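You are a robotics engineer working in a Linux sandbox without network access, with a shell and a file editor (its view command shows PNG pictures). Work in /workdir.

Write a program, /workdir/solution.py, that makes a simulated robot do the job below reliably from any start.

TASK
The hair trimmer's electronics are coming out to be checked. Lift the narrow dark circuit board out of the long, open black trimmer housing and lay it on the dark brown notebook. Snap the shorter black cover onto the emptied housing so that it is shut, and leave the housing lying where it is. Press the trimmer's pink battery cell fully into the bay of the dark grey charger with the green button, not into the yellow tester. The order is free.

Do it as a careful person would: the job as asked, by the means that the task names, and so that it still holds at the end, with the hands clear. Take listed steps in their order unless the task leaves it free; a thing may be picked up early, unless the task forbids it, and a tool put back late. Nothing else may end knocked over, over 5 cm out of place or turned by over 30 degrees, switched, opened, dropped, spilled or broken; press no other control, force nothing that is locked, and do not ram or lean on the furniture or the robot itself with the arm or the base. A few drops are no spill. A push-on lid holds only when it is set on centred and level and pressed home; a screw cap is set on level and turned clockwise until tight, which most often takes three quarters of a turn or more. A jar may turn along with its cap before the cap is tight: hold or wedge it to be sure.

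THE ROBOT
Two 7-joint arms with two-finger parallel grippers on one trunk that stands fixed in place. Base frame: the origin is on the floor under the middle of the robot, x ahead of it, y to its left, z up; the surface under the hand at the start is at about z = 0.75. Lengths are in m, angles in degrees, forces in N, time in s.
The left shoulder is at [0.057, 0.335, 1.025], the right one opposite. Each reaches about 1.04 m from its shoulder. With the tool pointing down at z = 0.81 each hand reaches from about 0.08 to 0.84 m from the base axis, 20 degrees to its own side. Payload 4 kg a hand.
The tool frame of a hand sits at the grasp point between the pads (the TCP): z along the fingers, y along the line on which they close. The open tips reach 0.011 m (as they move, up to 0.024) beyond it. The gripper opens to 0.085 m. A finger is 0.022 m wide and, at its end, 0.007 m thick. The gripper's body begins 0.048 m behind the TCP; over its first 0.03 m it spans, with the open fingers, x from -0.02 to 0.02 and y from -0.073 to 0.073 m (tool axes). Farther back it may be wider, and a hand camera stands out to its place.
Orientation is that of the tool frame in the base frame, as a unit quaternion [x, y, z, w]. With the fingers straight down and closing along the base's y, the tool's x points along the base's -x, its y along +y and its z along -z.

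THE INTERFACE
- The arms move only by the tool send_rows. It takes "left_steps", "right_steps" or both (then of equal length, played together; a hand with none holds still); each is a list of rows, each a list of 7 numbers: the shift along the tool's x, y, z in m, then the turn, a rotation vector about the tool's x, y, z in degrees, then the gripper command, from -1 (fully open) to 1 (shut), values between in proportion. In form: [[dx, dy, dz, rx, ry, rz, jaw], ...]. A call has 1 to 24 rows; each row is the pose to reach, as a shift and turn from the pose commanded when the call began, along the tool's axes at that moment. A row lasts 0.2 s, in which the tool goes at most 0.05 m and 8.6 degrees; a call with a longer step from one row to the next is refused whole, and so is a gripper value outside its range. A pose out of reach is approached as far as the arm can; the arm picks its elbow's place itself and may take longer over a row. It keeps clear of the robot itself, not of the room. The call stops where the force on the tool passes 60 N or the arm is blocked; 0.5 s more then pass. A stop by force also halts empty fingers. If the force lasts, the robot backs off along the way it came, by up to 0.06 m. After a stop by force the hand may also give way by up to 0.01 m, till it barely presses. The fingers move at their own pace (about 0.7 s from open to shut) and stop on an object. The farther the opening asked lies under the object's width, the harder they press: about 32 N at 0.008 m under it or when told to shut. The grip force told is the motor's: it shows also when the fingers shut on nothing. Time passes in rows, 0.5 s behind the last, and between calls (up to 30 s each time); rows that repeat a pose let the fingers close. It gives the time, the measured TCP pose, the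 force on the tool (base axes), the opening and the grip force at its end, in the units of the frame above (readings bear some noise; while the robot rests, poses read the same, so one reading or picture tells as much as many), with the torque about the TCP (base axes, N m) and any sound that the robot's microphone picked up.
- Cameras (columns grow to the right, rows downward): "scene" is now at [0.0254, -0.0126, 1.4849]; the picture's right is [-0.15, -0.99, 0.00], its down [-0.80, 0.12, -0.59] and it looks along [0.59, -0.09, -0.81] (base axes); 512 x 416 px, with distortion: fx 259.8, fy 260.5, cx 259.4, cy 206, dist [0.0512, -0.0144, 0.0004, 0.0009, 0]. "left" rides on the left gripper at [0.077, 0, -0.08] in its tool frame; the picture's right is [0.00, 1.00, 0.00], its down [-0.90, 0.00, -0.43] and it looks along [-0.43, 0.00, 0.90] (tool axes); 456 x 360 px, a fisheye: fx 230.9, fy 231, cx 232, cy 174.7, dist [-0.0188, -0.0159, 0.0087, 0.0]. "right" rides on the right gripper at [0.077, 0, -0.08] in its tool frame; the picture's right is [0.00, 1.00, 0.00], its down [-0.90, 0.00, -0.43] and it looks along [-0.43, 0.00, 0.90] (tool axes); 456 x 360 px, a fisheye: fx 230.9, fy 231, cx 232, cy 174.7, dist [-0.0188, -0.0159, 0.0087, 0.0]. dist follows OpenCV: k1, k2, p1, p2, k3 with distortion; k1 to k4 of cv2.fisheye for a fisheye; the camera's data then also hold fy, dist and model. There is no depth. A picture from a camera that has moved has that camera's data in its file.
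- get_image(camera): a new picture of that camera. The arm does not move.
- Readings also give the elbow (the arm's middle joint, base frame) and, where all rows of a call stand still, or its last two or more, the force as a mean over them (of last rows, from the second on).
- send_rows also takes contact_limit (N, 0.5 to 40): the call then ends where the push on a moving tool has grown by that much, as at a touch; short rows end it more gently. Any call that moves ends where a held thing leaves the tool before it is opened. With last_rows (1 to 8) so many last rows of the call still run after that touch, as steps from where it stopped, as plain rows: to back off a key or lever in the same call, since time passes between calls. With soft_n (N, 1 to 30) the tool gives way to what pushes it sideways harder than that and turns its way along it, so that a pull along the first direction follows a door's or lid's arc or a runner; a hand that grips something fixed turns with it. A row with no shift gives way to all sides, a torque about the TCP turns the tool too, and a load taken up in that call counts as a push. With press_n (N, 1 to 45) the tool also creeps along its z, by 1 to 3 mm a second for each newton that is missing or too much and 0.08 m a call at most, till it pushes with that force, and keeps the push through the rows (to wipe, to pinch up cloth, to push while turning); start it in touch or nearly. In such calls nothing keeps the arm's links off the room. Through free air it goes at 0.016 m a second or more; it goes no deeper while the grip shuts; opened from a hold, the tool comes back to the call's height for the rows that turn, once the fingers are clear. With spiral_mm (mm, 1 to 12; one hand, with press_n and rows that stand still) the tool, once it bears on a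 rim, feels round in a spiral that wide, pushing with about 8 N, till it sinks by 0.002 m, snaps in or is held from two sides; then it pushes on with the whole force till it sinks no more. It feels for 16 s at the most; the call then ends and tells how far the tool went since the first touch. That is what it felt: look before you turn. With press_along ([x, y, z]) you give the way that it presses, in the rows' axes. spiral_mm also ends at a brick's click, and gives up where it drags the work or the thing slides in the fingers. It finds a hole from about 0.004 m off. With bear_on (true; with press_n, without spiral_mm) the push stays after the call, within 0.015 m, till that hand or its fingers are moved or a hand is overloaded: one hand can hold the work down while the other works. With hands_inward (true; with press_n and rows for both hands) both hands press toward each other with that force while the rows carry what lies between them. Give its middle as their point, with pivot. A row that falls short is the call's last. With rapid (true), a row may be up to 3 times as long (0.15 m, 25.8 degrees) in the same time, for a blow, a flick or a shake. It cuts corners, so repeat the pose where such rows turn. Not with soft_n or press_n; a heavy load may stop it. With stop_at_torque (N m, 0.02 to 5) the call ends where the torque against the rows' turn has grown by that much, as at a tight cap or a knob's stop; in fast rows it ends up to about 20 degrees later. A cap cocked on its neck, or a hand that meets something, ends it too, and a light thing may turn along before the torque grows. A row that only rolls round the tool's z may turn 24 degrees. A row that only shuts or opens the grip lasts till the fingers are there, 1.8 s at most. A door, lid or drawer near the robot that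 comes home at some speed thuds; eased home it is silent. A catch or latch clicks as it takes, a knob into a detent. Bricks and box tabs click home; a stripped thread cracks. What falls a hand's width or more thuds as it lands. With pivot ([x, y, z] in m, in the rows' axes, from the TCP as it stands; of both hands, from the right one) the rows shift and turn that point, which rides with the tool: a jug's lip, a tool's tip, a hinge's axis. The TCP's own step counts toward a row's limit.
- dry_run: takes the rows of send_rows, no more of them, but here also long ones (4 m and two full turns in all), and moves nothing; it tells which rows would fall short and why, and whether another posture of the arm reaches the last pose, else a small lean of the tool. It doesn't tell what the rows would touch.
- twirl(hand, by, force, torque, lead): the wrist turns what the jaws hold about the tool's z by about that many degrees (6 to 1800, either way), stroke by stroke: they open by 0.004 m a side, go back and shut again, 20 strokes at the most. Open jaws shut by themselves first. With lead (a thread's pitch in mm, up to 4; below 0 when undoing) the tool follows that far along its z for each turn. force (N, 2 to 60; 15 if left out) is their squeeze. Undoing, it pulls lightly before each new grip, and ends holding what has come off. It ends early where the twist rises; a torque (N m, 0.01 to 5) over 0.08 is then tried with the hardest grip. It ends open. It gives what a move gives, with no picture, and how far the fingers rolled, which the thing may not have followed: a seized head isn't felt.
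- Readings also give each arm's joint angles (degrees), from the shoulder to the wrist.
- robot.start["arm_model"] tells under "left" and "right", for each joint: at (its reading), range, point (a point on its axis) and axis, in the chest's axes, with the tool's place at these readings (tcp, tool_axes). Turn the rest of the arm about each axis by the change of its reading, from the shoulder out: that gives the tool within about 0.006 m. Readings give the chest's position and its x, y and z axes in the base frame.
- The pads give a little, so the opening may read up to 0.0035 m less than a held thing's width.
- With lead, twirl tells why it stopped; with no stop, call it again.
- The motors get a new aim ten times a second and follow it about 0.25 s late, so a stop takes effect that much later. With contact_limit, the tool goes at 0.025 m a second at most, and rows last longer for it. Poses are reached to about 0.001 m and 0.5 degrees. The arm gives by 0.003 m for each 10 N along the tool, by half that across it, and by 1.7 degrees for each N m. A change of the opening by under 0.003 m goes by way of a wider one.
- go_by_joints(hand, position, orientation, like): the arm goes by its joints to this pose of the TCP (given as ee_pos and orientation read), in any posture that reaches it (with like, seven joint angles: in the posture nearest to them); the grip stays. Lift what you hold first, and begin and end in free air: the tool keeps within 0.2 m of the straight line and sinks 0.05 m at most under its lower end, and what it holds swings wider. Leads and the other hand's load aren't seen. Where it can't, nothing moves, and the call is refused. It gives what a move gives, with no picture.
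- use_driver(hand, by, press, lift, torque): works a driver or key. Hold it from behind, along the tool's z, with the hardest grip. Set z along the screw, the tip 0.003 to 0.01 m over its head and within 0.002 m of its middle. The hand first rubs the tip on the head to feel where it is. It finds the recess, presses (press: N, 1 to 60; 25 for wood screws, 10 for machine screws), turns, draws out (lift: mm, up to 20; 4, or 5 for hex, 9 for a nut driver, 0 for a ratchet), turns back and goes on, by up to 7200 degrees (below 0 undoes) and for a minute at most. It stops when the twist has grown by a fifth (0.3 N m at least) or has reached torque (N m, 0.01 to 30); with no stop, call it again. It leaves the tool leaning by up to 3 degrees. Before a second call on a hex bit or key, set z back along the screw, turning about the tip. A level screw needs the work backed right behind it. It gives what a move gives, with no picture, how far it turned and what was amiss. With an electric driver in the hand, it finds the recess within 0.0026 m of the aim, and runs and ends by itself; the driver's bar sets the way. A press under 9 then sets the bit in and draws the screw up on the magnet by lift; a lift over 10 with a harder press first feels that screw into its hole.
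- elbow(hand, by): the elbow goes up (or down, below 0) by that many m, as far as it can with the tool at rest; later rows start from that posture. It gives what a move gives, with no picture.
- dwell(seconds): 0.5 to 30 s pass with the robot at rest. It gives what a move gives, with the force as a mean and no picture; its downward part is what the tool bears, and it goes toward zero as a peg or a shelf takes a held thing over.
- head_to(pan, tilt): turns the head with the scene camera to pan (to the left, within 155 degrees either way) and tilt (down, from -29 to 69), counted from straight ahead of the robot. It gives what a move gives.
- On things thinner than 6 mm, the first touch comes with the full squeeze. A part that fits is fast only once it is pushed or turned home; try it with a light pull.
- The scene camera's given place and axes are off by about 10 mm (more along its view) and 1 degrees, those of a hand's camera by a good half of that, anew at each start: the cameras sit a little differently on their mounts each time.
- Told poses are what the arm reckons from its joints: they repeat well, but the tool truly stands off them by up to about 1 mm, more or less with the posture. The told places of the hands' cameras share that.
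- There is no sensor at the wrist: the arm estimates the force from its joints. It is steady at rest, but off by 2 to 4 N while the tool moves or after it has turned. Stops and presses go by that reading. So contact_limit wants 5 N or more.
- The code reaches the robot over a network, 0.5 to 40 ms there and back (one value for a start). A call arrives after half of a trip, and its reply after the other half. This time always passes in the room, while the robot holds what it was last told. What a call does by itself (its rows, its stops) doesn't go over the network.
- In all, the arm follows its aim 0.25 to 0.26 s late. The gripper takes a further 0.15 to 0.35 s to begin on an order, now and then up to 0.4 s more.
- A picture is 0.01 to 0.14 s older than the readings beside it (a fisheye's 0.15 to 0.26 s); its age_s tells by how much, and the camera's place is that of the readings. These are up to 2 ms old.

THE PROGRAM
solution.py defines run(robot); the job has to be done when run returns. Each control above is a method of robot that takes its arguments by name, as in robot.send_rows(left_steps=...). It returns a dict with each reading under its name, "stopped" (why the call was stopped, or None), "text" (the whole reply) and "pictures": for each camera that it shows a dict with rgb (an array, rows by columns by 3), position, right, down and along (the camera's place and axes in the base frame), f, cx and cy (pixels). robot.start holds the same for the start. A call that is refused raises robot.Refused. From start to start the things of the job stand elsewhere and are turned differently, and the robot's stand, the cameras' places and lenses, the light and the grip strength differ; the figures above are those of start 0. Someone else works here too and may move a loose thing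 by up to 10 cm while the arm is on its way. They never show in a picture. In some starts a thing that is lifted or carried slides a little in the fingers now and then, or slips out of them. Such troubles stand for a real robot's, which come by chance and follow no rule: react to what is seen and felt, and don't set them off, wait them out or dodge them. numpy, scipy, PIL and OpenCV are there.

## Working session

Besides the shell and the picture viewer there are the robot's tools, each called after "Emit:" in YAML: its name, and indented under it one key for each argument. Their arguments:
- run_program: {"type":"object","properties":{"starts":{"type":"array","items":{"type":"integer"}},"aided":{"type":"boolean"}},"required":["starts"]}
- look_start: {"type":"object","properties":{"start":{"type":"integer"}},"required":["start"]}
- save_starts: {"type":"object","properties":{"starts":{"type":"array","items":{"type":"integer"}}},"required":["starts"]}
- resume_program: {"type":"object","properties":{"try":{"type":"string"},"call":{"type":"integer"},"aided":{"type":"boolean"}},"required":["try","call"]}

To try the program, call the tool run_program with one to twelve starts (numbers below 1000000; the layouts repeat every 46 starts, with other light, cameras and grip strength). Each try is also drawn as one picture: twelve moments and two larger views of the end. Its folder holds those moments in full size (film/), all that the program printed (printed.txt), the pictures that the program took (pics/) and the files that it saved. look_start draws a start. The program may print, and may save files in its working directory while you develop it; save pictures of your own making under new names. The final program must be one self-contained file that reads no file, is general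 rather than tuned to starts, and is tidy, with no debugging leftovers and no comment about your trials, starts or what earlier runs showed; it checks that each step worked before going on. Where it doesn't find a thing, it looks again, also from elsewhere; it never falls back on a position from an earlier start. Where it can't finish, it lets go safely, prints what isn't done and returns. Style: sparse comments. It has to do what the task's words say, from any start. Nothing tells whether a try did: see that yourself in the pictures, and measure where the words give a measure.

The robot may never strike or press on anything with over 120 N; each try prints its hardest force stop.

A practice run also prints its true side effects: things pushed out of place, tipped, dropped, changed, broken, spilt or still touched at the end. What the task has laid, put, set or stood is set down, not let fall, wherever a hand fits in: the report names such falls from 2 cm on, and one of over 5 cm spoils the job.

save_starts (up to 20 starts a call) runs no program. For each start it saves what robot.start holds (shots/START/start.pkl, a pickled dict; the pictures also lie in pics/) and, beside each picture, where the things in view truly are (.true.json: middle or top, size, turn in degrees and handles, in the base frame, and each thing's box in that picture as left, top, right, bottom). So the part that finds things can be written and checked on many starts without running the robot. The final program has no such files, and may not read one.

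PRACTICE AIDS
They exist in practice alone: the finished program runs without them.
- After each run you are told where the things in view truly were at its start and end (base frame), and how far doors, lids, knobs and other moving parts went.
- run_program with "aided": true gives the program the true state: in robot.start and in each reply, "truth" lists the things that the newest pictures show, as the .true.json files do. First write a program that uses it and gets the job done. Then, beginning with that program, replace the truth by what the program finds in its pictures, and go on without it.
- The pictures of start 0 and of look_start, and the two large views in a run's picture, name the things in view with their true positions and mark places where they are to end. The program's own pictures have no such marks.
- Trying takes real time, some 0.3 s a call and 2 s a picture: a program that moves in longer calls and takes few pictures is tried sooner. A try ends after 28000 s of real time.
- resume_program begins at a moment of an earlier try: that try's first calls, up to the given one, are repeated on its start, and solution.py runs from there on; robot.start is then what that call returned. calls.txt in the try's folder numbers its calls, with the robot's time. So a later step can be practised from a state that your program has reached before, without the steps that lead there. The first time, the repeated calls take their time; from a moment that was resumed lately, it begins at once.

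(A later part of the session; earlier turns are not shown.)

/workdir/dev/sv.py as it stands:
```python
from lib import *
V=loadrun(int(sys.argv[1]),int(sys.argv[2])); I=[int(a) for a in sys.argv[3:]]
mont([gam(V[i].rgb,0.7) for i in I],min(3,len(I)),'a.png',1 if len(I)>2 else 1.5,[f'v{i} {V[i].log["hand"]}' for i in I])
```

Emit:
run_program:
  starts: [264,266,267,268,270,272,273,274]

```text
start 264: the program ran to its end; ended at 633 s after 434 calls; force stops 0; side effects: none; picture: runs/037_start264/film.png
truly, at the start (base frame, m): circuit board middle [0.37, 0.072, 0.76], turned 90.0 degrees; dark notebook middle [0.316, -0.233, 0.755], turned -54.0 degrees; trimmer housing middle [0.37, 0.051, 0.757], turned 90.0 degrees; battery cell middle [0.457, -0.002, 0.757], turned -152.0 degrees; cell charger bay top [0.621, 0.42, 0.774], turned -63.0 degrees; charger button middle [0.582, 0.433, 0.775], slid to -0.0 (shut 0.0, open 0.001); contact cleaner nozzle middle [0.584, -0.316, 0.964], slid to -0.0 (shut 0.0, open 0.003); cell charger middle [0.606, 0.412, 0.768], turned -63.0 degrees; cell charger plug middle [0.575, 0.527, 0.806], turned 0.0 degrees; cell charger cord middle [0.547, 0.482, 0.757]; contact cleaner can middle [0.584, -0.308, 0.853], turned 90.0 degrees; stubby screwdriver middle [0.518, -0.21, 0.766], turned 95.0 degrees; computer mouse middle [0.585, -0.15, 0.772], turned 174.0 degrees; flux brush middle [0.518, -0.053, 0.754], turned -92.0 degrees; flux tin lid middle [0.584, -0.048, 0.768], turned 90.0 degrees; notebook cover middle [0.316, -0.233, 0.761], turned to -0.0 degrees (shut 0.0, open 178.0)
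truly, at the end (base frame, m): circuit board middle [0.391, -0.271, 0.77], turned 66.0 degrees; dark notebook middle [0.393, -0.267, 0.755], turned -57.0 degrees; trimmer housing middle [0.37, 0.051, 0.757], turned 89.0 degrees; battery cell middle [0.621, 0.421, 0.781], turned 118.0 degrees; cell charger bay top [0.622, 0.421, 0.774], turned -62.0 degrees; contact cleaner nozzle middle [0.584, -0.316, 0.964], slid to -0.0 (shut 0.0, open 0.003); contact cleaner can middle [0.584, -0.308, 0.853], turned 90.0 degrees; notebook cover middle [0.393, -0.267, 0.761], turned to -0.0 degrees (shut 0.0, open 178.0); cell charger plug middle [0.575, 0.527, 0.806], turned 0.0 degrees; stiff cleaning brush middle [0.522, -0.482, 0.754], turned 93.0 degrees; cell charger cord middle [0.547, 0.482, 0.757]; stubby screwdriver middle [0.518, -0.21, 0.766], turned 95.0 degrees; cell charger middle [0.607, 0.414, 0.768], turned -62.0 degrees; clear tape roll middle [0.582, -0.248, 0.762], turned 90.0 degrees; thermal pad blister pack middle [0.62, -0.385, 0.756], turned 78.0 degrees; green spare board middle [0.518, -0.615, 0.754], turned 94.0 degrees
truly, parts that move: charger button slides from 0 (shut) to 1 (open) mm: -0 at the start, -0 to -0 on the way, -0 at the end; contact cleaner nozzle slides from 0 (shut) to 3 (open) mm: -0 at the start, -0 to -0 on the way, -0 at the end; notebook cover turns from 0 (shut) to 178 (open) degrees: -0 at the start, -0 to -0 on the way, -0 at the end; trimmer power button slides from 0 (shut) to 1 (open) mm: -0 at the start, -0 to -0 on the way, -0 at the end; circuit board spring contact slides from -1 (shut) to 2 (open) mm: -0.6 at the start, -0.6 to -0.6 on the way, -0.6 at the end; motor spring clip slides from -1 (shut) to 1 (open)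 mm: -0.6 at the start, -0.6 to -0.6 on the way, -0.6 at the end; cell tester spring contact slides from -1 (shut) to 2 (open) mm: -0.6 at the start, -0.6 to -0.6 on the way, -0.6 at the end; cell charger spring contact slides from -1 (shut) to 2 (open) mm: -0.6 at the start, -0.6 to -0.6 on the way, -0.6 at the end
Setback: the cell slipped out of the fingers.
Setback: the board slipped out of the fingers.
Setback: the cover slipped out of the fingers.
All three steps are done.

start 266: the program ran to its end; ended at 729 s after 497 calls; force stops 0; side effects: cell pink was not pressed home; picture: runs/037_start266/film.png
truly, at the start (base frame, m): circuit board middle [0.37, -0.028, 0.76], turned 90.0 degrees; dark notebook middle [0.298, -0.351, 0.755], turned -84.0 degrees; trimmer housing middle [0.37, -0.049, 0.757], turned 90.0 degrees; battery cell middle [0.319, 0.246, 0.757], turned 5.0 degrees; cell charger bay top [0.597, 0.326, 0.774], turned 32.0 degrees; flux tin lid middle [0.584, -0.148, 0.768], turned 90.0 degrees; flux brush middle [0.518, -0.153, 0.754], turned -92.0 degrees; flux tin middle [0.584, -0.148, 0.761], turned 90.0 degrees; cordless soldering iron middle [0.654, -0.1, 0.784], turned 90.0 degrees; brass wool pot middle [0.584, -0.068, 0.766], turned 90.0 degrees; computer mouse middle [0.585, -0.25, 0.772], turned 174.0 degrees; contact cleaner nozzle middle [0.584, -0.416, 0.964], slid to -0.0 (shut 0.0, open 0.003); soldering iron stand middle [0.654, -0.128, 0.77], turned 90.0 degrees; stubby screwdriver middle [0.518, -0.31, 0.766], turned 95.0 degrees; contact cleaner can middle [0.584, -0.408, 0.853], turned 90.0 degrees; charger button middle [0.587, 0.286, 0.775], slid to -0.0 (shut 0.0, open 0.001)
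truly, at the end (base frame, m): circuit board middle [0.297, -0.354, 0.77], turned 50.0 degrees; dark notebook middle [0.298, -0.351, 0.755], turned -84.0 degrees; trimmer housing middle [0.37, -0.048, 0.757], turned 91.0 degrees; battery cell middle [0.533, 0.308, 0.757], turned -102.0 degrees; cell charger bay top [0.595, 0.328, 0.774], turned 30.0 degrees; contact cleaner nozzle middle [0.584, -0.416, 0.964], slid to -0.0 (shut 0.0, open 0.003); notebook cover middle [0.298, -0.351, 0.761], turned to -0.0 degrees (shut 0.0, open 178.0); contact cleaner can middle [0.584, -0.408, 0.853], turned 90.0 degrees; cell charger plug middle [0.575, 0.427, 0.806], turned 0.0 degrees; stubby screwdriver middle [0.518, -0.31, 0.766], turned 95.0 degrees; cell charger cord middle [0.542, 0.345, 0.765]; clear tape roll middle [0.582, -0.348, 0.762], turned 90.0 degrees; computer mouse middle [0.585, -0.25, 0.772], turned 174.0 degrees; cell charger middle [0.604, 0.313, 0.768], turned 30.0 degrees; stiff cleaning brush middle [0.522, -0.582, 0.754], turned 93.0 degrees; flux brush middle [0.518, -0.153, 0.754], turned -92.0 degrees
truly, parts that move: contact cleaner nozzle slides from 0 (shut) to 3 (open) mm: -0 at the start, -0 to -0 on the way, -0 at the end; charger button slides from 0 (shut) to 1 (open) mm: -0 at the start, -0 to -0 on the way, -0 at the end; notebook cover turns from 0 (shut) to 178 (open) degrees: -0 at the start, -0 to -0 on the way, -0 at the end; trimmer power button slides from 0 (shut) to 1 (open) mm: -0 at the start, -0 to -0 on the way, -0 at the end; motor spring clip slides from -1 (shut) to 1 (open) mm: -0.6 at the start, -0.6 to -0.6 on the way, -0.6 at the end; circuit board spring contact slides from -1 (shut) to 2 (open) mm: -0.6 at the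 start, -0.6 to -0.6 on the way, -0.6 at the end; soldering iron button slides from 0 (shut) to 1 (open) mm: -0 at the start, -0 to -0 on the way, -0 at the end; cell tester spring contact slides from -1 (shut) to 2 (open) mm: -0.6 at the start, -0.6 to -0.6 on the way, -0.6 at the end
Setback: the cell slipped out of the fingers.
Setback: the fingers met something at the cell.
Setback: the fingers met something at the cell.
Setback: the fingers met something at the cell.
Setback: the fingers met something at the cell.
Setback: the fingers met something at the cell.
Setback: the board slipped out of the fingers.
Setback: the cover slipped out of the fingers.
Not done: the cell is not in the charger.

start 267: the program ran to its end; ended at 693 s after 467 calls; force stops 0; side effects: none; picture: runs/037_start267/film.png
truly, at the start (base frame, m): circuit board middle [0.42, 0.072, 0.76], turned 90.0 degrees; dark notebook middle [0.382, -0.364, 0.755], turned 134.0 degrees; trimmer housing middle [0.42, 0.051, 0.757], turned 90.0 degrees; battery cell middle [0.485, 0.106, 0.757], turned -66.0 degrees; cell charger bay top [0.643, 0.401, 0.775], turned 130.0 degrees; contact cleaner nozzle middle [0.634, -0.316, 0.964], slid to -0.0 (shut 0.0, open 0.003); contact cleaner can middle [0.634, -0.308, 0.853], turned 90.0 degrees; stubby screwdriver middle [0.568, -0.21, 0.766], turned 95.0 degrees; computer mouse middle [0.635, -0.15, 0.772], turned 174.0 degrees; flux brush middle [0.568, -0.053, 0.754], turned -92.0 degrees; flux tin lid middle [0.634, -0.048, 0.768], turned 90.0 degrees; clear tape roll middle [0.632, -0.248, 0.762], turned 90.0 degrees; trimmer cover middle [0.37, 0.201, 0.758], turned 90.0 degrees; flux tin middle [0.634,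 -0.048, 0.761], turned 90.0 degrees; trimmer power button middle [0.368, 0.172, 0.761], slid to -0.0 (shut 0.0, open 0.001); cordless soldering iron middle [0.704, 0.0, 0.784], turned 90.0 degrees
truly, at the end (base frame, m): circuit board middle [0.381, -0.367, 0.77], turned 50.0 degrees; dark notebook middle [0.382, -0.364, 0.755], turned 134.0 degrees; trimmer housing middle [0.42, 0.05, 0.757], turned 91.0 degrees; battery cell middle [0.644, 0.399, 0.782], turned 131.0 degrees; cell charger bay top [0.644, 0.398, 0.775], turned 131.0 degrees; notebook cover middle [0.382, -0.364, 0.761], turned to -0.0 degrees (shut 0.0, open 178.0); contact cleaner nozzle middle [0.634, -0.316, 0.964], slid to -0.0 (shut 0.0, open 0.003); contact cleaner can middle [0.634, -0.308, 0.853], turned 90.0 degrees; stiff cleaning brush middle [0.572, -0.482, 0.754], turned 93.0 degrees; cell charger plug middle [0.625, 0.527, 0.806], turned 0.0 degrees; stubby screwdriver middle [0.568, -0.21, 0.766], turned 95.0 degrees; cell charger cord middle [0.632, 0.44, 0.757]; cell charger middle [0.657, 0.409, 0.769], turned 131.0 degrees; clear tape roll middle [0.632, -0.248, 0.762], turned 90.0 degrees; trimmer cover middle [0.419, 0.072, 0.768], turned 91.0 degrees; thermal pad blister pack middle [0.67, -0.385, 0.756], turned 78.0 degrees
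truly, parts that move: contact cleaner nozzle slides from 0 (shut) to 3 (open) mm: -0 at the start, -0 to -0 on the way, -0 at the end; trimmer power button slides from 0 (shut) to 1 (open) mm: -0 at the start, -0 to -0 on the way, -0 at the end; circuit board spring contact slides from -1 (shut) to 2 (open) mm: -0.6 at the start, -0.6 to -0.6 on the way, -0.6 at the end; notebook cover turns from 0 (shut) to 178 (open) degrees: -0 at the start, -0 to -0 on the way, -0 at the end; motor spring clip slides from -1 (shut) to 1 (open) mm: -0.6 at the start, -0.6 to -0.6 on the way, -0.6 at the end; charger button slides from 0 (shut) to 1 (open) mm: -0 at the start, -0 to -0 on the way, -0 at the end; cell charger spring contact slides from -1 (shut) to 2 (open) mm: -0.6 at the start, -0.6 to -0 on the way, -0.1 at the end; cell tester spring contact slides from -1 (shut) to 2 (open) mm: -0.6 at the start, -0.6 to -0.6 on the way, -0.6 at the end
Setback: the cell slipped out of the fingers.
Setback: the fingers missed the board.
Setback: the board slipped out of the fingers.
Setback: the cover slipped out of the fingers.
Setback: the cover slipped out of the fingers.
All three steps are done.

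start 268: the program ran to its end; ended at 655 s after 472 calls; force stops 0; side effects: none; picture: runs/037_start268/film.png
truly, at the start (base frame, m): circuit board middle [0.37, -0.028, 0.76], turned 90.0 degrees; dark notebook middle [0.382, -0.271, 0.755], turned -121.0 degrees; trimmer housing middle [0.37, -0.049, 0.757], turned 90.0 degrees; battery cell middle [0.379, 0.07, 0.757], turned 134.0 degrees; cell charger bay top [0.578, 0.279, 0.778], turned 19.0 degrees; contact cleaner nozzle middle [0.584, -0.416, 0.964], slid to -0.0 (shut 0.0, open 0.003); charger button middle [0.559, 0.242, 0.779], slid to -0.0 (shut 0.0, open 0.001); computer mouse middle [0.585, -0.25, 0.772], turned 174.0 degrees; flux tin lid middle [0.584, -0.148, 0.768], turned 90.0 degrees; flux brush middle [0.518, -0.153, 0.754], turned -92.0 degrees; contact cleaner can middle [0.584, -0.408, 0.853], turned 90.0 degrees; flux tin middle [0.584, -0.148, 0.761], turned 90.0 degrees; cell charger middle [0.583, 0.263, 0.772], turned 19.0 degrees; stubby screwdriver middle [0.518, -0.31, 0.766], turned 95.0 degrees; cell charger cord middle [0.545, 0.341, 0.761]; cell charger plug middle [0.575, 0.427, 0.806], turned 0.0 degrees
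truly, at the end (base frame, m): circuit board middle [0.381, -0.273, 0.77], turned 65.0 degrees; dark notebook middle [0.382, -0.271, 0.755], turned -121.0 degrees; trimmer housing middle [0.365, -0.048, 0.757], turned 93.0 degrees; battery cell middle [0.58, 0.279, 0.784], turned 19.0 degrees; cell charger bay top [0.579, 0.28, 0.778], turned 19.0 degrees; contact cleaner nozzle middle [0.584, -0.416, 0.964], slid to -0.0 (shut 0.0, open 0.003); contact cleaner can middle [0.584, -0.408, 0.853], turned 90.0 degrees; notebook cover middle [0.382, -0.271, 0.761], turned to -0.0 degrees (shut 0.0, open 178.0); cell charger plug middle [0.575, 0.427, 0.806], turned 0.0 degrees; stubby screwdriver middle [0.518, -0.31, 0.766], turned 95.0 degrees; cell charger cord middle [0.545, 0.341, 0.761]; clear tape roll middle [0.582, -0.348, 0.762], turned 90.0 degrees; cell charger middle [0.584, 0.264, 0.772], turned 19.0 degrees; computer mouse middle [0.585, -0.25, 0.772], turned 174.0 degrees; stiff cleaning brush middle [0.522, -0.582, 0.754], turned 93.0 degrees; flux brush middle [0.518, -0.153, 0.754], turned -92.0 degrees
truly, parts that move: contact cleaner nozzle slides from 0 (shut) to 3 (open) mm: -0 at the start, -0 to -0 on the way, -0 at the end; charger button slides from 0 (shut) to 1 (open) mm: -0 at the start, -0 to -0 on the way, -0 at the end; notebook cover turns from 0 (shut) to 178 (open) degrees: -0 at the start, -0 to -0 on the way, -0 at the end; trimmer power button slides from 0 (shut) to 1 (open) mm: -0 at the start, -0 to 0.4 on the way, -0 at the end; circuit board spring contact slides from -1 (shut) to 2 (open) mm: -0.6 at the start, -0.6 to -0.6 on the way, -0.6 at the end; motor spring clip slides from -1 (shut) to 1 (open) mm: -0.6 at the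 start, -0.6 to -0.6 on the way, -0.6 at the end; soldering iron button slides from 0 (shut) to 1 (open) mm: -0 at the start, -0 to -0 on the way, -0 at the end; cell tester spring contact slides from -1 (shut) to 2 (open) mm: -0.6 at the start, -0.6 to -0.6 on the way, -0.6 at the end
Setback: the cell slipped out of the fingers.
Setback: the board slipped out of the fingers.
Setback: the board has been moved.
Setback: the board has been moved.
Setback: the cover slipped out of the fingers.
All three steps are done.

start 270: the program ran to its end; ended at 922 s after 560 calls; force stops 0; side effects: none; picture: runs/037_start270/film.png
truly, at the start (base frame, m): circuit board middle [0.37, 0.072, 0.76], turned 90.0 degrees; dark notebook middle [0.402, -0.361, 0.755], turned 6.0 degrees; trimmer housing middle [0.37, 0.051, 0.757], turned 90.0 degrees; battery cell middle [0.38, 0.281, 0.757], turned 55.0 degrees; cell charger bay top [0.6, 0.427, 0.774], turned 22.0 degrees; contact cleaner nozzle middle [0.584, -0.316, 0.964], slid to -0.0 (shut 0.0, open 0.003); flux brush middle [0.518, -0.053, 0.754], turned -92.0 degrees; computer mouse middle [0.585, -0.15, 0.772], turned 174.0 degrees; flux tin lid middle [0.584, -0.048, 0.768], turned 90.0 degrees; contact cleaner can middle [0.584, -0.308, 0.853], turned 90.0 degrees; stubby screwdriver middle [0.518, -0.21, 0.766], turned 95.0 degrees; flux tin middle [0.584, -0.048, 0.761], turned 90.0 degrees; brass wool pot middle [0.584, 0.032, 0.766], turned 90.0 degrees; cordless soldering iron middle [0.654, 0.0, 0.784], turned 90.0 degrees; trimmer cover middle [0.32, 0.201, 0.758], turned 90.0 degrees; clear tape roll middle [0.582, -0.248, 0.762], turned 90.0 degrees
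truly, at the end (base frame, m): circuit board middle [0.401, -0.364, 0.77], turned 51.0 degrees; dark notebook middle [0.403, -0.361, 0.755], turned 6.0 degrees; trimmer housing middle [0.372, 0.05, 0.757], turned 91.0 degrees; battery cell middle [0.601, 0.428, 0.781], turned 22.0 degrees; cell charger bay top [0.601, 0.428, 0.774], turned 22.0 degrees; contact cleaner nozzle middle [0.584, -0.316, 0.964], slid to -0.0 (shut 0.0, open 0.003); circuit board spring contact middle [0.387, -0.377, 0.769], slid to -0.0006 (shut -0.001, open 0.002); notebook cover middle [0.403, -0.361, 0.761], turned to -0.0 degrees (shut 0.0, open 178.0); contact cleaner can middle [0.584, -0.308, 0.853], turned 90.0 degrees; cell charger cord middle [0.54, 0.448, 0.763]; cell charger spring contact middle [0.58, 0.419, 0.78], slid to -0.0002 (shut -0.001, open 0.002); cell charger plug middle [0.575, 0.527, 0.806], turned 0.0 degrees; stiff cleaning brush middle [0.522, -0.482, 0.754], turned 93.0 degrees; charger button middle [0.584, 0.39, 0.775], slid to -0.0 (shut 0.0, open 0.001); stubby screwdriver middle [0.518, -0.21, 0.766], turned 95.0 degrees; cell charger middle [0.607, 0.412, 0.768], turned 22.0 degrees
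truly, parts that move: contact cleaner nozzle slides from 0 (shut) to 3 (open) mm: -0 at the start, -0 to -0 on the way, -0 at the end; notebook cover turns from 0 (shut) to 178 (open) degrees: -0 at the start, -0 to -0 on the way, -0 at the end; trimmer power button slides from 0 (shut) to 1 (open) mm: -0 at the start, -0 to 0.3 on the way, -0 at the end; motor spring clip slides from -1 (shut) to 1 (open) mm: -0.6 at the start, -0.6 to -0.6 on the way, -0.6 at the end; soldering iron button slides from 0 (shut) to 1 (open) mm: -0 at the start, -0 to -0 on the way, -0 at the end; circuit board spring contact slides from -1 (shut) to 2 (open) mm: -0.6 at the start, -0.6 to -0.6 on the way, -0.6 at the end; charger button slides from 0 (shut) to 1 (open) mm: -0 at the start, -0 to -0 on the way, -0 at the end; cell tester spring contact slides from -1 (shut) to 2 (open) mm: -0.6 at the start, -0.6 to -0.6 on the way, -0.6 at the end
Setback: the cell slipped out of the fingers.
Setback: the board slipped out of the fingers.
Setback: the cover slipped out of the fingers.
Setback: the cover slipped out of the fingers.
Setback: the cover is not to be seen.
Setback: the cover is not to be seen.
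Setback: the cover is not to be seen.
Setback: the cover is not to be seen.
Not done: the cover is not on the housing.

start 272: the program ran to its end; ended at 700 s after 486 calls; force stops 0; side effects: none; picture: runs/037_start272/film.png
truly, at the start (base frame, m): circuit board middle [0.37, 0.072, 0.76], turned 90.0 degrees; dark notebook middle [0.341, -0.224, 0.755], turned -10.0 degrees; trimmer housing middle [0.37, 0.051, 0.757], turned 90.0 degrees; battery cell middle [0.384, 0.296, 0.757], turned -1.0 degrees; cell charger bay top [0.592, 0.292, 0.774], turned -63.0 degrees; cell charger plug middle [0.575, 0.527, 0.806], turned 0.0 degrees; cell charger cord middle [0.552, 0.435, 0.757]; charger button middle [0.553, 0.305, 0.775], slid to -0.0 (shut 0.0, open 0.001); cell charger middle [0.577, 0.284, 0.768], turned -63.0 degrees; circuit board spring contact middle [0.367, 0.053, 0.759], slid to -0.0006 (shut -0.001, open 0.002); flux brush middle [0.518, -0.053, 0.754], turned -92.0 degrees; microfibre cloth middle [0.807, 0.452, 0.753], its own corners [[0.918, 0.352, 0.753], [0.91, 0.556, 0.753], [0.704, 0.548, 0.753], [0.712, 0.344, 0.754]], 100% lying open; flux tin lid middle [0.584, -0.048, 0.768], turned 90.0 degrees; trimmer power button middle [0.319, 0.172, 0.761], slid to -0.0 (shut 0.0, open 0.001); notebook cover middle [0.341, -0.224, 0.761], turned to -0.0 degrees (shut 0.0, open 178.0); contact cleaner nozzle middle [0.584, -0.316, 0.964], slid to -0.0 (shut 0.0, open 0.003)
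truly, at the end (base frame, m): circuit board middle [0.342, -0.227, 0.77], turned 76.0 degrees; dark notebook middle [0.342, -0.224, 0.755], turned -10.0 degrees; trimmer housing middle [0.374, 0.051, 0.757], turned 91.0 degrees; battery cell middle [0.593, 0.292, 0.781], turned -63.0 degrees; cell charger bay top [0.593, 0.292, 0.774], turned -63.0 degrees; contact cleaner nozzle middle [0.584, -0.316, 0.964], slid to -0.0 (shut 0.0, open 0.003); contact cleaner can middle [0.584, -0.308, 0.853], turned 90.0 degrees; notebook cover middle [0.342, -0.224, 0.761], turned to -0.0 degrees (shut 0.0, open 178.0); stiff cleaning brush middle [0.522, -0.482, 0.754], turned 93.0 degrees; cell charger plug middle [0.575, 0.527, 0.806], turned 0.0 degrees; cell charger cord middle [0.552, 0.435, 0.757]; stubby screwdriver middle [0.518, -0.21, 0.766], turned 95.0 degrees; cell charger middle [0.577, 0.284, 0.768], turned -63.0 degrees; clear tape roll middle [0.582, -0.248, 0.762], turned 90.0 degrees; thermal pad blister pack middle [0.62, -0.385, 0.756], turned 78.0 degrees; green spare board middle [0.518, -0.615, 0.754], turned 94.0 degrees
truly, parts that move: charger button slides from 0 (shut) to 1 (open) mm: -0 at the start, -0 to -0 on the way, -0 at the end; circuit board spring contact slides from -1 (shut) to 2 (open) mm: -0.6 at the start, -0.6 to -0.6 on the way, -0.6 at the end; trimmer power button slides from 0 (shut) to 1 (open) mm: -0 at the start, -0 to -0 on the way, -0 at the end; notebook cover turns from 0 (shut) to 178 (open) degrees: -0 at the start, -0 to -0 on the way, -0 at the end; contact cleaner nozzle slides from 0 (shut) to 3 (open) mm: -0 at the start, -0 to -0 on the way, -0 at the end; motor spring clip slides from -1 (shut) to 1 (open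) mm: -0.6 at the start, -0.6 to -0.6 on the way, -0.6 at the end; soldering iron button slides from 0 (shut) to 1 (open) mm: -0 at the start, -0 to -0 on the way, -0 at the end; cell tester spring contact slides from -1 (shut) to 2 (open) mm: -0.6 at the start, -0.6 to -0.6 on the way, -0.6 at the end
Setback: the cell slipped out of the fingers.
Setback: the board slipped out of the fingers.
Setback: the cover slipped out of the fingers.
Setback: the housing does not look the same from all sides.
All three steps are done.

start 273: the program ran to its end; ended at 572 s after 401 calls; force stops 0; side effects: none; picture: runs/037_start273/film.png
truly, at the start (base frame, m): circuit board middle [0.37, -0.028, 0.76], turned 90.0 degrees; dark notebook middle [0.396, -0.411, 0.755], turned 34.0 degrees; trimmer housing middle [0.37, -0.049, 0.757], turned 90.0 degrees; battery cell middle [0.472, -0.109, 0.757], turned -96.0 degrees; cell charger bay top [0.602, 0.212, 0.774], turned -75.0 degrees; contact cleaner nozzle middle [0.584, -0.416, 0.964], slid to -0.0 (shut 0.0, open 0.003); contact cleaner can middle [0.584, -0.408, 0.853], turned 90.0 degrees; stubby screwdriver middle [0.518, -0.31, 0.766], turned 95.0 degrees; clear tape roll middle [0.582, -0.348, 0.762], turned 90.0 degrees; computer mouse middle [0.585, -0.25, 0.772], turned 174.0 degrees; notebook cover middle [0.396, -0.411, 0.761], turned to -0.0 degrees (shut 0.0, open 178.0); combination pliers handle middle [0.66, -0.325, 0.759], turned to 0.0 degrees (shut 0.0, open 28.0); combination pliers middle [0.679, -0.324, 0.758], turned -61.0 degrees; thermal pad blister pack middle [0.62, -0.485, 0.756], turned 78.0 degrees; brass wire loop middle [0.669, -0.451, 0.754], turned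 80.0 degrees; trimmer cover middle [0.32, 0.101, 0.758], turned 90.0 degrees
truly, at the end (base frame, m): circuit board middle [0.394, -0.413, 0.77], turned 41.0 degrees; dark notebook middle [0.396, -0.411, 0.755], turned 34.0 degrees; trimmer housing middle [0.37, -0.049, 0.757], turned 91.0 degrees; battery cell middle [0.604, 0.212, 0.78], turned -75.0 degrees; cell charger bay top [0.603, 0.212, 0.774], turned -75.0 degrees; contact cleaner nozzle middle [0.584, -0.416, 0.964], slid to -0.0 (shut 0.0, open 0.003); notebook cover middle [0.396, -0.411, 0.761], turned to -0.0 degrees (shut 0.0, open 178.0); contact cleaner can middle [0.584, -0.408, 0.853], turned 90.0 degrees; cell charger plug middle [0.575, 0.427, 0.806], turned 0.0 degrees; stubby screwdriver middle [0.518, -0.31, 0.766], turned 95.0 degrees; cell charger cord middle [0.552, 0.345, 0.757]; clear tape roll middle [0.582, -0.348, 0.762], turned 90.0 degrees; computer mouse middle [0.585, -0.25, 0.772], turned 174.0 degrees; stiff cleaning brush middle [0.522, -0.582, 0.754], turned 93.0 degrees; cell charger middle [0.587, 0.207, 0.768], turned -75.0 degrees; flux brush middle [0.518, -0.153, 0.754], turned -92.0 degrees
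truly, parts that move: contact cleaner nozzle slides from 0 (shut) to 3 (open) mm: -0 at the start, -0 to -0 on the way, -0 at the end; notebook cover turns from 0 (shut) to 178 (open) degrees: -0 at the start, -0 to -0 on the way, -0 at the end; combination pliers handle turns from 0 (shut) to 28 (open) degrees: 0 at the start, 0 to 0 on the way, 0 at the end; trimmer power button slides from 0 (shut) to 1 (open) mm: -0 at the start, -0 to -0 on the way, -0 at the end; charger button slides from 0 (shut) to 1 (open) mm: -0 at the start, -0 to -0 on the way, -0 at the end; cell charger spring contact slides from -1 (shut) to 2 (open) mm: -0.6 at the start, -0.6 to 0.2 on the way, -0.1 at the end; circuit board spring contact slides from -1 (shut) to 2 (open) mm: -0.6 at the start, -0.6 to -0.6 on the way, -0.6 at the end; motor spring clip slides from -1 (shut) to 1 (open) mm: -0.6 at the start, -0.6 to -0.6 on the way, -0.6 at the end
Setback: the cell slipped out of the fingers.
Setback: the board slipped out of the fingers.
Setback: the cover slipped out of the fingers.
All three steps are done.

start 274: the program ran to its end; ended at 657 s after 465 calls; force stops 0; side effects: none; picture: runs/037_start274/film.png
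truly, at the start (base frame, m): circuit board middle [0.37, 0.022, 0.76], turned 90.0 degrees; dark notebook middle [0.311, -0.322, 0.755], turned -85.0 degrees; trimmer housing middle [0.37, 0.001, 0.757], turned 90.0 degrees; battery cell middle [0.475, 0.365, 0.757], turned 14.0 degrees; cell charger bay top [0.552, 0.317, 0.774], turned 146.0 degrees; cell charger plug middle [0.575, 0.477, 0.806], turned 0.0 degrees; cell charger middle [0.562, 0.331, 0.769], turned 146.0 degrees; cell charger cord middle [0.577, 0.388, 0.758]; flux brush middle [0.518, -0.103, 0.754], turned -92.0 degrees; contact cleaner nozzle middle [0.584, -0.366, 0.964], slid to -0.0 (shut 0.0, open 0.003); flux tin lid middle [0.584, -0.098, 0.768], turned 90.0 degrees; circuit board spring contact middle [0.367, 0.003, 0.759], slid to -0.0006 (shut -0.001, open 0.002); flux tin middle [0.584, -0.098, 0.761], turned 90.0 degrees; brass wool pot middle [0.584, -0.018, 0.766], turned 90.0 degrees; computer mouse middle [0.585, -0.2, 0.772], turned 174.0 degrees; cordless soldering iron middle [0.654, -0.05, 0.784], turned 90.0 degrees
truly, at the end (base frame, m): circuit board middle [0.31, -0.326, 0.77], turned 59.0 degrees; dark notebook middle [0.311, -0.323, 0.755], turned -85.0 degrees; trimmer housing middle [0.37, 0.0, 0.757], turned 90.0 degrees; battery cell middle [0.551, 0.316, 0.781], turned 146.0 degrees; cell charger bay top [0.551, 0.316, 0.775], turned 146.0 degrees; contact cleaner nozzle middle [0.584, -0.366, 0.964], slid to -0.0 (shut 0.0, open 0.003); notebook cover middle [0.311, -0.323, 0.761], turned to -0.0 degrees (shut 0.0, open 178.0); contact cleaner can middle [0.584, -0.358, 0.853], turned 90.0 degrees; cell charger plug middle [0.575, 0.477, 0.806], turned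 0.0 degrees; stubby screwdriver middle [0.518, -0.26, 0.766], turned 95.0 degrees; cell charger middle [0.56, 0.33, 0.77], turned 146.0 degrees; cell charger cord middle [0.577, 0.388, 0.757]; stiff cleaning brush middle [0.522, -0.532, 0.754], turned 93.0 degrees; clear tape roll middle [0.582, -0.298, 0.762], turned 90.0 degrees; thermal pad blister pack middle [0.62, -0.435, 0.756], turned 78.0 degrees; computer mouse middle [0.585, -0.2, 0.772], turned 174.0 degrees
truly, parts that move: contact cleaner nozzle slides from 0 (shut) to 3 (open) mm: -0 at the start, -0 to -0 on the way, -0 at the end; circuit board spring contact slides from -1 (shut) to 2 (open) mm: -0.6 at the start, -0.6 to -0.6 on the way, -0.6 at the end; notebook cover turns from 0 (shut) to 178 (open) degrees: -0 at the start, -0 to -0 on the way, -0 at the end; trimmer power button slides from 0 (shut) to 1 (open) mm: -0 at the start, -0 to -0 on the way, -0 at the end; motor spring clip slides from -1 (shut) to 1 (open) mm: -0.6 at the start, -0.6 to -0.6 on the way, -0.6 at the end; soldering iron button slides from 0 (shut) to 1 (open) mm: -0 at the start, -0 to -0 on the way, -0 at the end; charger button slides from 0 (shut) to 1 (open) mm: -0 at the start, -0 to -0 on the way, -0 at the end; cell tester spring contact slides from -1 (shut) to 2 (open) mm: -0.6 at the start, -0.6 to -0.6 on the way, -0.6 at the end
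Setback: the cell slipped out of the fingers.
Setback: the board slipped out of the fingers.
Setback: the cover slipped out of the fingers.
Setback: the cover has not snapped on.
All three steps are done.
```

```bash
cd /workdir && grep -h DROP runs/037_*/log.txt | paste - - - | cut -c1-200; for s in 266; do echo == $s; sed -n '/DROP cell/,/park left/p' runs/037_start$s/log.txt | grep -vE "unwind|park|charger" | cut -c1-170 | head -24; done; for s in 270 268; do echo == $s;  sed -n '/DROP cover/,$p' runs/037_start$s/log.txt | grep -vE "unwind|park" | cut -c1-170 | head -24; done
```

```text
[84] DROP cell 52 mm before the goal	[247] DROP board 99 mm before the goal	[367] DROP cover 94 mm before the goal
[82] DROP cell 50 mm before the goal	[343] DROP board 14 mm before the goal	[432] DROP cover 15 mm before the goal
[84] DROP cell 35 mm before the goal	[278] DROP board 87 mm before the goal	[373] DROP cover 89 mm before the goal
[75] DROP cell 80 mm before the goal	[247] DROP board 156 mm before the goal	[395] DROP cover 41 mm before the goal
[84] DROP cell 72 mm before the goal	[261] DROP board 192 mm before the goal	[357] DROP cover 5 mm before the goal
[83] DROP cell 137 mm before the goal	[246] DROP board 104 mm before the goal	[342] DROP cover 6 mm before the goal
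[75] DROP cell 26 mm before the goal	[240] DROP board 56 mm before the goal	[335] DROP cover 24 mm before the goal
[84] DROP cell 3 mm before the goal	[245] DROP board 4 mm before the goal	[339] DROP cover 25 mm before the goal
== 266
[82] DROP cell 50 mm before the goal
[84 v15]    left stopped=the held thing left the tool [] at (570.1 319.3 828.1) y46.3 t0.2 j [-15.0, 44.0, -26.0, 90.0, 23.0, 51.0, 114.0]
[84 v15] send FAILED the cell slipped out of the fingers
Setback: the cell slipped out of the fingers.
[106 v20] confirm cell True from (570.4 319.5 757.0) y46.3 t0.0 -> (533.9 307.6 759.3) y75.0 t0.0 [1.0, 1.0, 0.95]
[118 v22]    settle cell (533.8 307.7 758.7) y75.1 t0.3 m[1.0, 1.0] sh0.32
[123 v23]    settle cell (533.7 307.7 758.6) y-105.1 t0.4 m[1.0, 1.0, 1.0] sh0.44
[125 v23]    left stopped=stopped in row 3 (left hand): the force on the tool changed by as much as was asked; the commanded pose now lies on the row's line, as far along
[126 v23] pick FAILED the fingers met something at the cell
Setback: the fingers met something at the cell.
[143 v27] confirm cell True from (533.7 307.7 758.6) y-105.1 t0.4 -> (533.2 307.5 760.2) y75.3 t0.0 [1.0, 1.0, 1.0]
[155 v29]    settle cell (533.4 307.9 759.3) y75.1 t0.1 m[1.0, 0.99] sh0.46
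[160 v30]    settle cell (533.3 307.7 759.1) y-104.9 t0.3 m[1.0, 0.99, 0.99] sh0.60
[162 v30]    left stopped=stopped in row 3 (left hand): the force on the tool changed by as much as was asked; the commanded pose now lies on the row's line, as far along
[163 v30] pick FAILED the fingers met something at the cell
Setback: the fingers met something at the cell.
[180 v34] confirm cell True from (533.3 307.7 759.1) y-104.9 t0.3 -> (533.0 307.8 759.1) y76.6 t0.0 [1.0, 1.0, 1.0]
[192 v36]    settle cell (533.1 307.8 758.6) y76.2 t0.2 m[1.0, 0.97] sh0.45
[197 v37]    settle cell (533.1 307.8 758.7) y-103.8 t0.4 m[1.0, 0.99, 1.0] sh0.53
[199 v37]    left stopped=stopped in row 3 (left hand): the force on the tool changed by as much as was asked; the commanded pose now lies on the row's line, as far along
[200 v37] pick FAILED the fingers met something at the cell
Setback: the fingers met something at the cell.
[217 v41] confirm cell True from (533.1 307.8 758.7) y-103.8 t0.4 -> (532.9 307.6 760.2) y76.8 t0.1 [1.0, 1.0, 1.0]
[229 v43]    settle cell (533.2 308.0 758.9) y76.5 t0.1 m[1.0, 0.94] sh0.46
== 270
[357] DROP cover 5 mm before the goal
[359 v59]    left stopped=the held thing left the tool ['heard: click'] at (369.1 69.7 800.4) y91.5 t0.2 j [38.0, 34.0, -2.0, 113.0, 2.0, 33.0, 46.0]
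[359 v59] send FAILED the cover slipped out of the fingers
Setback: the cover slipped out of the fingers.
[371 v61] confirm cover True from (369.0 69.9 754.5) y91.3 t5.0 -> (360.7 107.3 765.0) y98.3 t5.0 [0.86, 0.86, 0.85]
[383 v63]    settle cover (361.3 107.6 761.1) y97.9 t16.4 m[0.78, 0.99] sh0.19
[388 v64]    settle cover (361.3 107.5 761.9) y98.0 t16.5 m[0.8, 0.99, 0.9] sh0.25
[392 v64] pick cover w0.0324 j [46.0, 27.0, 8.0, 136.0, 11.0, 1.0, 32.0]
[395 v65]    grip cover (0.2 0.4 24.3) r[0.1, 0.4, 0.4] m1.00 w0.0324
[395 v65] still_there housing NO (371.0 49.1 750.4) y91.0 t0.0 m1.00
[398 v66]    grip cover (7.3 -1.1 24.3) r[0.1, 1.6, 0.1] m0.91 w0.0321
[398 v66] confirm housing True from (369.6 48.1 750.1) y91.5 t0.0 -> (370.9 49.1 750.9) y91.1 t0.0 [0.97, 0.97, 0.81]
[399 v66]    left stopped=stopped in row 19 (left hand): the held thing left the tool; the commanded pose is now the measured one [] at (389.7 23.0 867.3) y111.5 t0.4 j [
[399 v66] send FAILED the cover slipped out of the fingers
Setback: the cover slipped out of the fingers.
[405 v67] confirm cover False from (393.2 16.6 754.5) y111.7 t5.0 ->  [0.43, 0.42, 0.39]
[413 v69] confirm cover False from (393.2 14.4 761.8) y74.4 t5.0 ->  [0.37, 0.35, 0.33]
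[433 v75] confirm cover False from (370.0 77.5 756.8) y-85.9 t5.0 ->  [0.52, 0.51, 0.44]
[438 v76] confirm cover False from (393.2 16.6 754.5) y111.7 t5.0 ->  [0.39, 0.36, 0.32]
Setback: the cover is not to be seen.
[442 v77] confirm cover False from (393.2 16.6 754.5) y111.7 t5.0 ->  [0.35, 0.35, 0.34]
[450 v79] confirm cover False from (392.9 14.2 761.6) y74.1 t5.0 ->  [0.29, 0.28, 0.27]
[475 v86] confirm cover False from (364.7 91.9 775.8) y-84.3 t5.0 ->  [0.38, 0.32, 0.31]
[480 v87] confirm cover False from (393.2 16.6 754.5) y111.7 t5.0 ->  [0.35, 0.33, 0.33]
== 268
[395] DROP cover 41 mm before the goal
[397 v66]    left stopped=the held thing left the tool ['heard: click, click, click'] at (363.6 -8.7 800.2) y91.0 t0.7 j [48.0, 38.0, 1.0, 104.0, -2.0, 38.0, 43.0]
[397 v66] send FAILED the cover slipped out of the fingers
Setback: the cover slipped out of the fingers.
[404 v67] confirm cover True from (363.6 -9.1 754.5) y91.1 t5.0 -> (357.1 10.4 764.7) y93.8 t5.0 [1.18, 1.18, 0.88]
[416 v69]    settle cover (357.4 10.6 762.1) y93.4 t18.4 m[0.85, 0.97] sh0.26
[421 v70]    settle cover (357.3 10.5 761.8) y93.3 t18.2 m[0.85, 0.96, 0.89] sh0.30
[425 v70] pick cover w0.0324 j [62.0, 31.0, 12.0, 126.0, 12.0, 6.0, 23.0]
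[428 v71]    grip cover (0.4 0.1 25.4) r[0.2, -0.2, -0.4] m0.77 w0.0324
[428 v71] still_there housing NO (369.2 -47.9 750.0) y92.4 t0.0 m0.65
[431 v72]    grip cover (1.0 0.4 24.6) r[0.2, 0.0, -0.6] m0.82 w0.0324
[431 v72] confirm housing True from (371.0 -49.4 749.9) y91.2 t0.0 -> (365.8 -48.5 749.6) y92.3 t0.0 [0.94, 0.94, 0.91]
[435 v73]    grip cover (1.4 0.4 24.7) r[0.2, 0.1, -0.2] m0.93 w0.0324
[439 v74]    grip cover (0.4 0.0 24.7) r[0.2, 0.1, -0.2] m0.97 w0.0324
[439 v74]    settle housing (366.1 -48.0 748.4) y92.7 t0.0 m[0.9, 0.83] sh0.40
[442 v75]    grip cover (0.1 0.0 25.5) r[0.2, -0.3, -0.3] m0.95 w0.0324
[442 v75]    settle housing (366.1 -48.1 750.0) y92.4 t0.0 m[0.84, 0.87, 0.9] sh0.33
[445 v76]    grip cover (-0.0 0.2 25.6) r[0.2, -0.3, -0.2] m0.95 w0.0324
[445 v76]    settle housing (366.1 -48.1 750.3) y92.3 t0.0 m[0.79, 0.89, 0.9, 0.95] sh0.23
[454 v76]    left stopped=None ['heard: snap'] at (365.5 -26.2 789.2) y92.5 t0.6 j [45.0, 41.0, -7.0, 101.0, 8.0, 38.0, 31.0]
[457 v76] press short -0.4 heard 'heard: snap'  793.1:-1 791.1:-1 790.9:1 790.5:6 790.3:8 790.0:10 789.6:12 789.2:14 789.0:15 788.8:20
[471 v78]    settle cover (365.6 -26.5 764.6) y92.7 t0.1 m[0.75, 0.9] sh0.18
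   misfit cover 0.7 1.1 (-0.4 -0.4 1.0) r[-0.1, 0.0, 0.4]
All three steps are done.
```

```bash
cd /workdir/dev && python sv.py 37 266 20 22 23 && cp a.png b.png && python sv.py 37 270 61 63 64 66 67 69 && grep -E "heard: (click|thud)" ../runs/037_*/log.txt | cut -c1-150 | head -30
```

```text
../runs/037_start268/log.txt:[397 v66]    left stopped=the held thing left the tool ['heard: click, click, click'] at (363.6 -8.7 800.2) y91.0 t0.7 j 
../runs/037_start270/log.txt:[359 v59]    left stopped=the held thing left the tool ['heard: click'] at (369.1 69.7 800.4) y91.5 t0.2 j [38.0, 34.0, -
```

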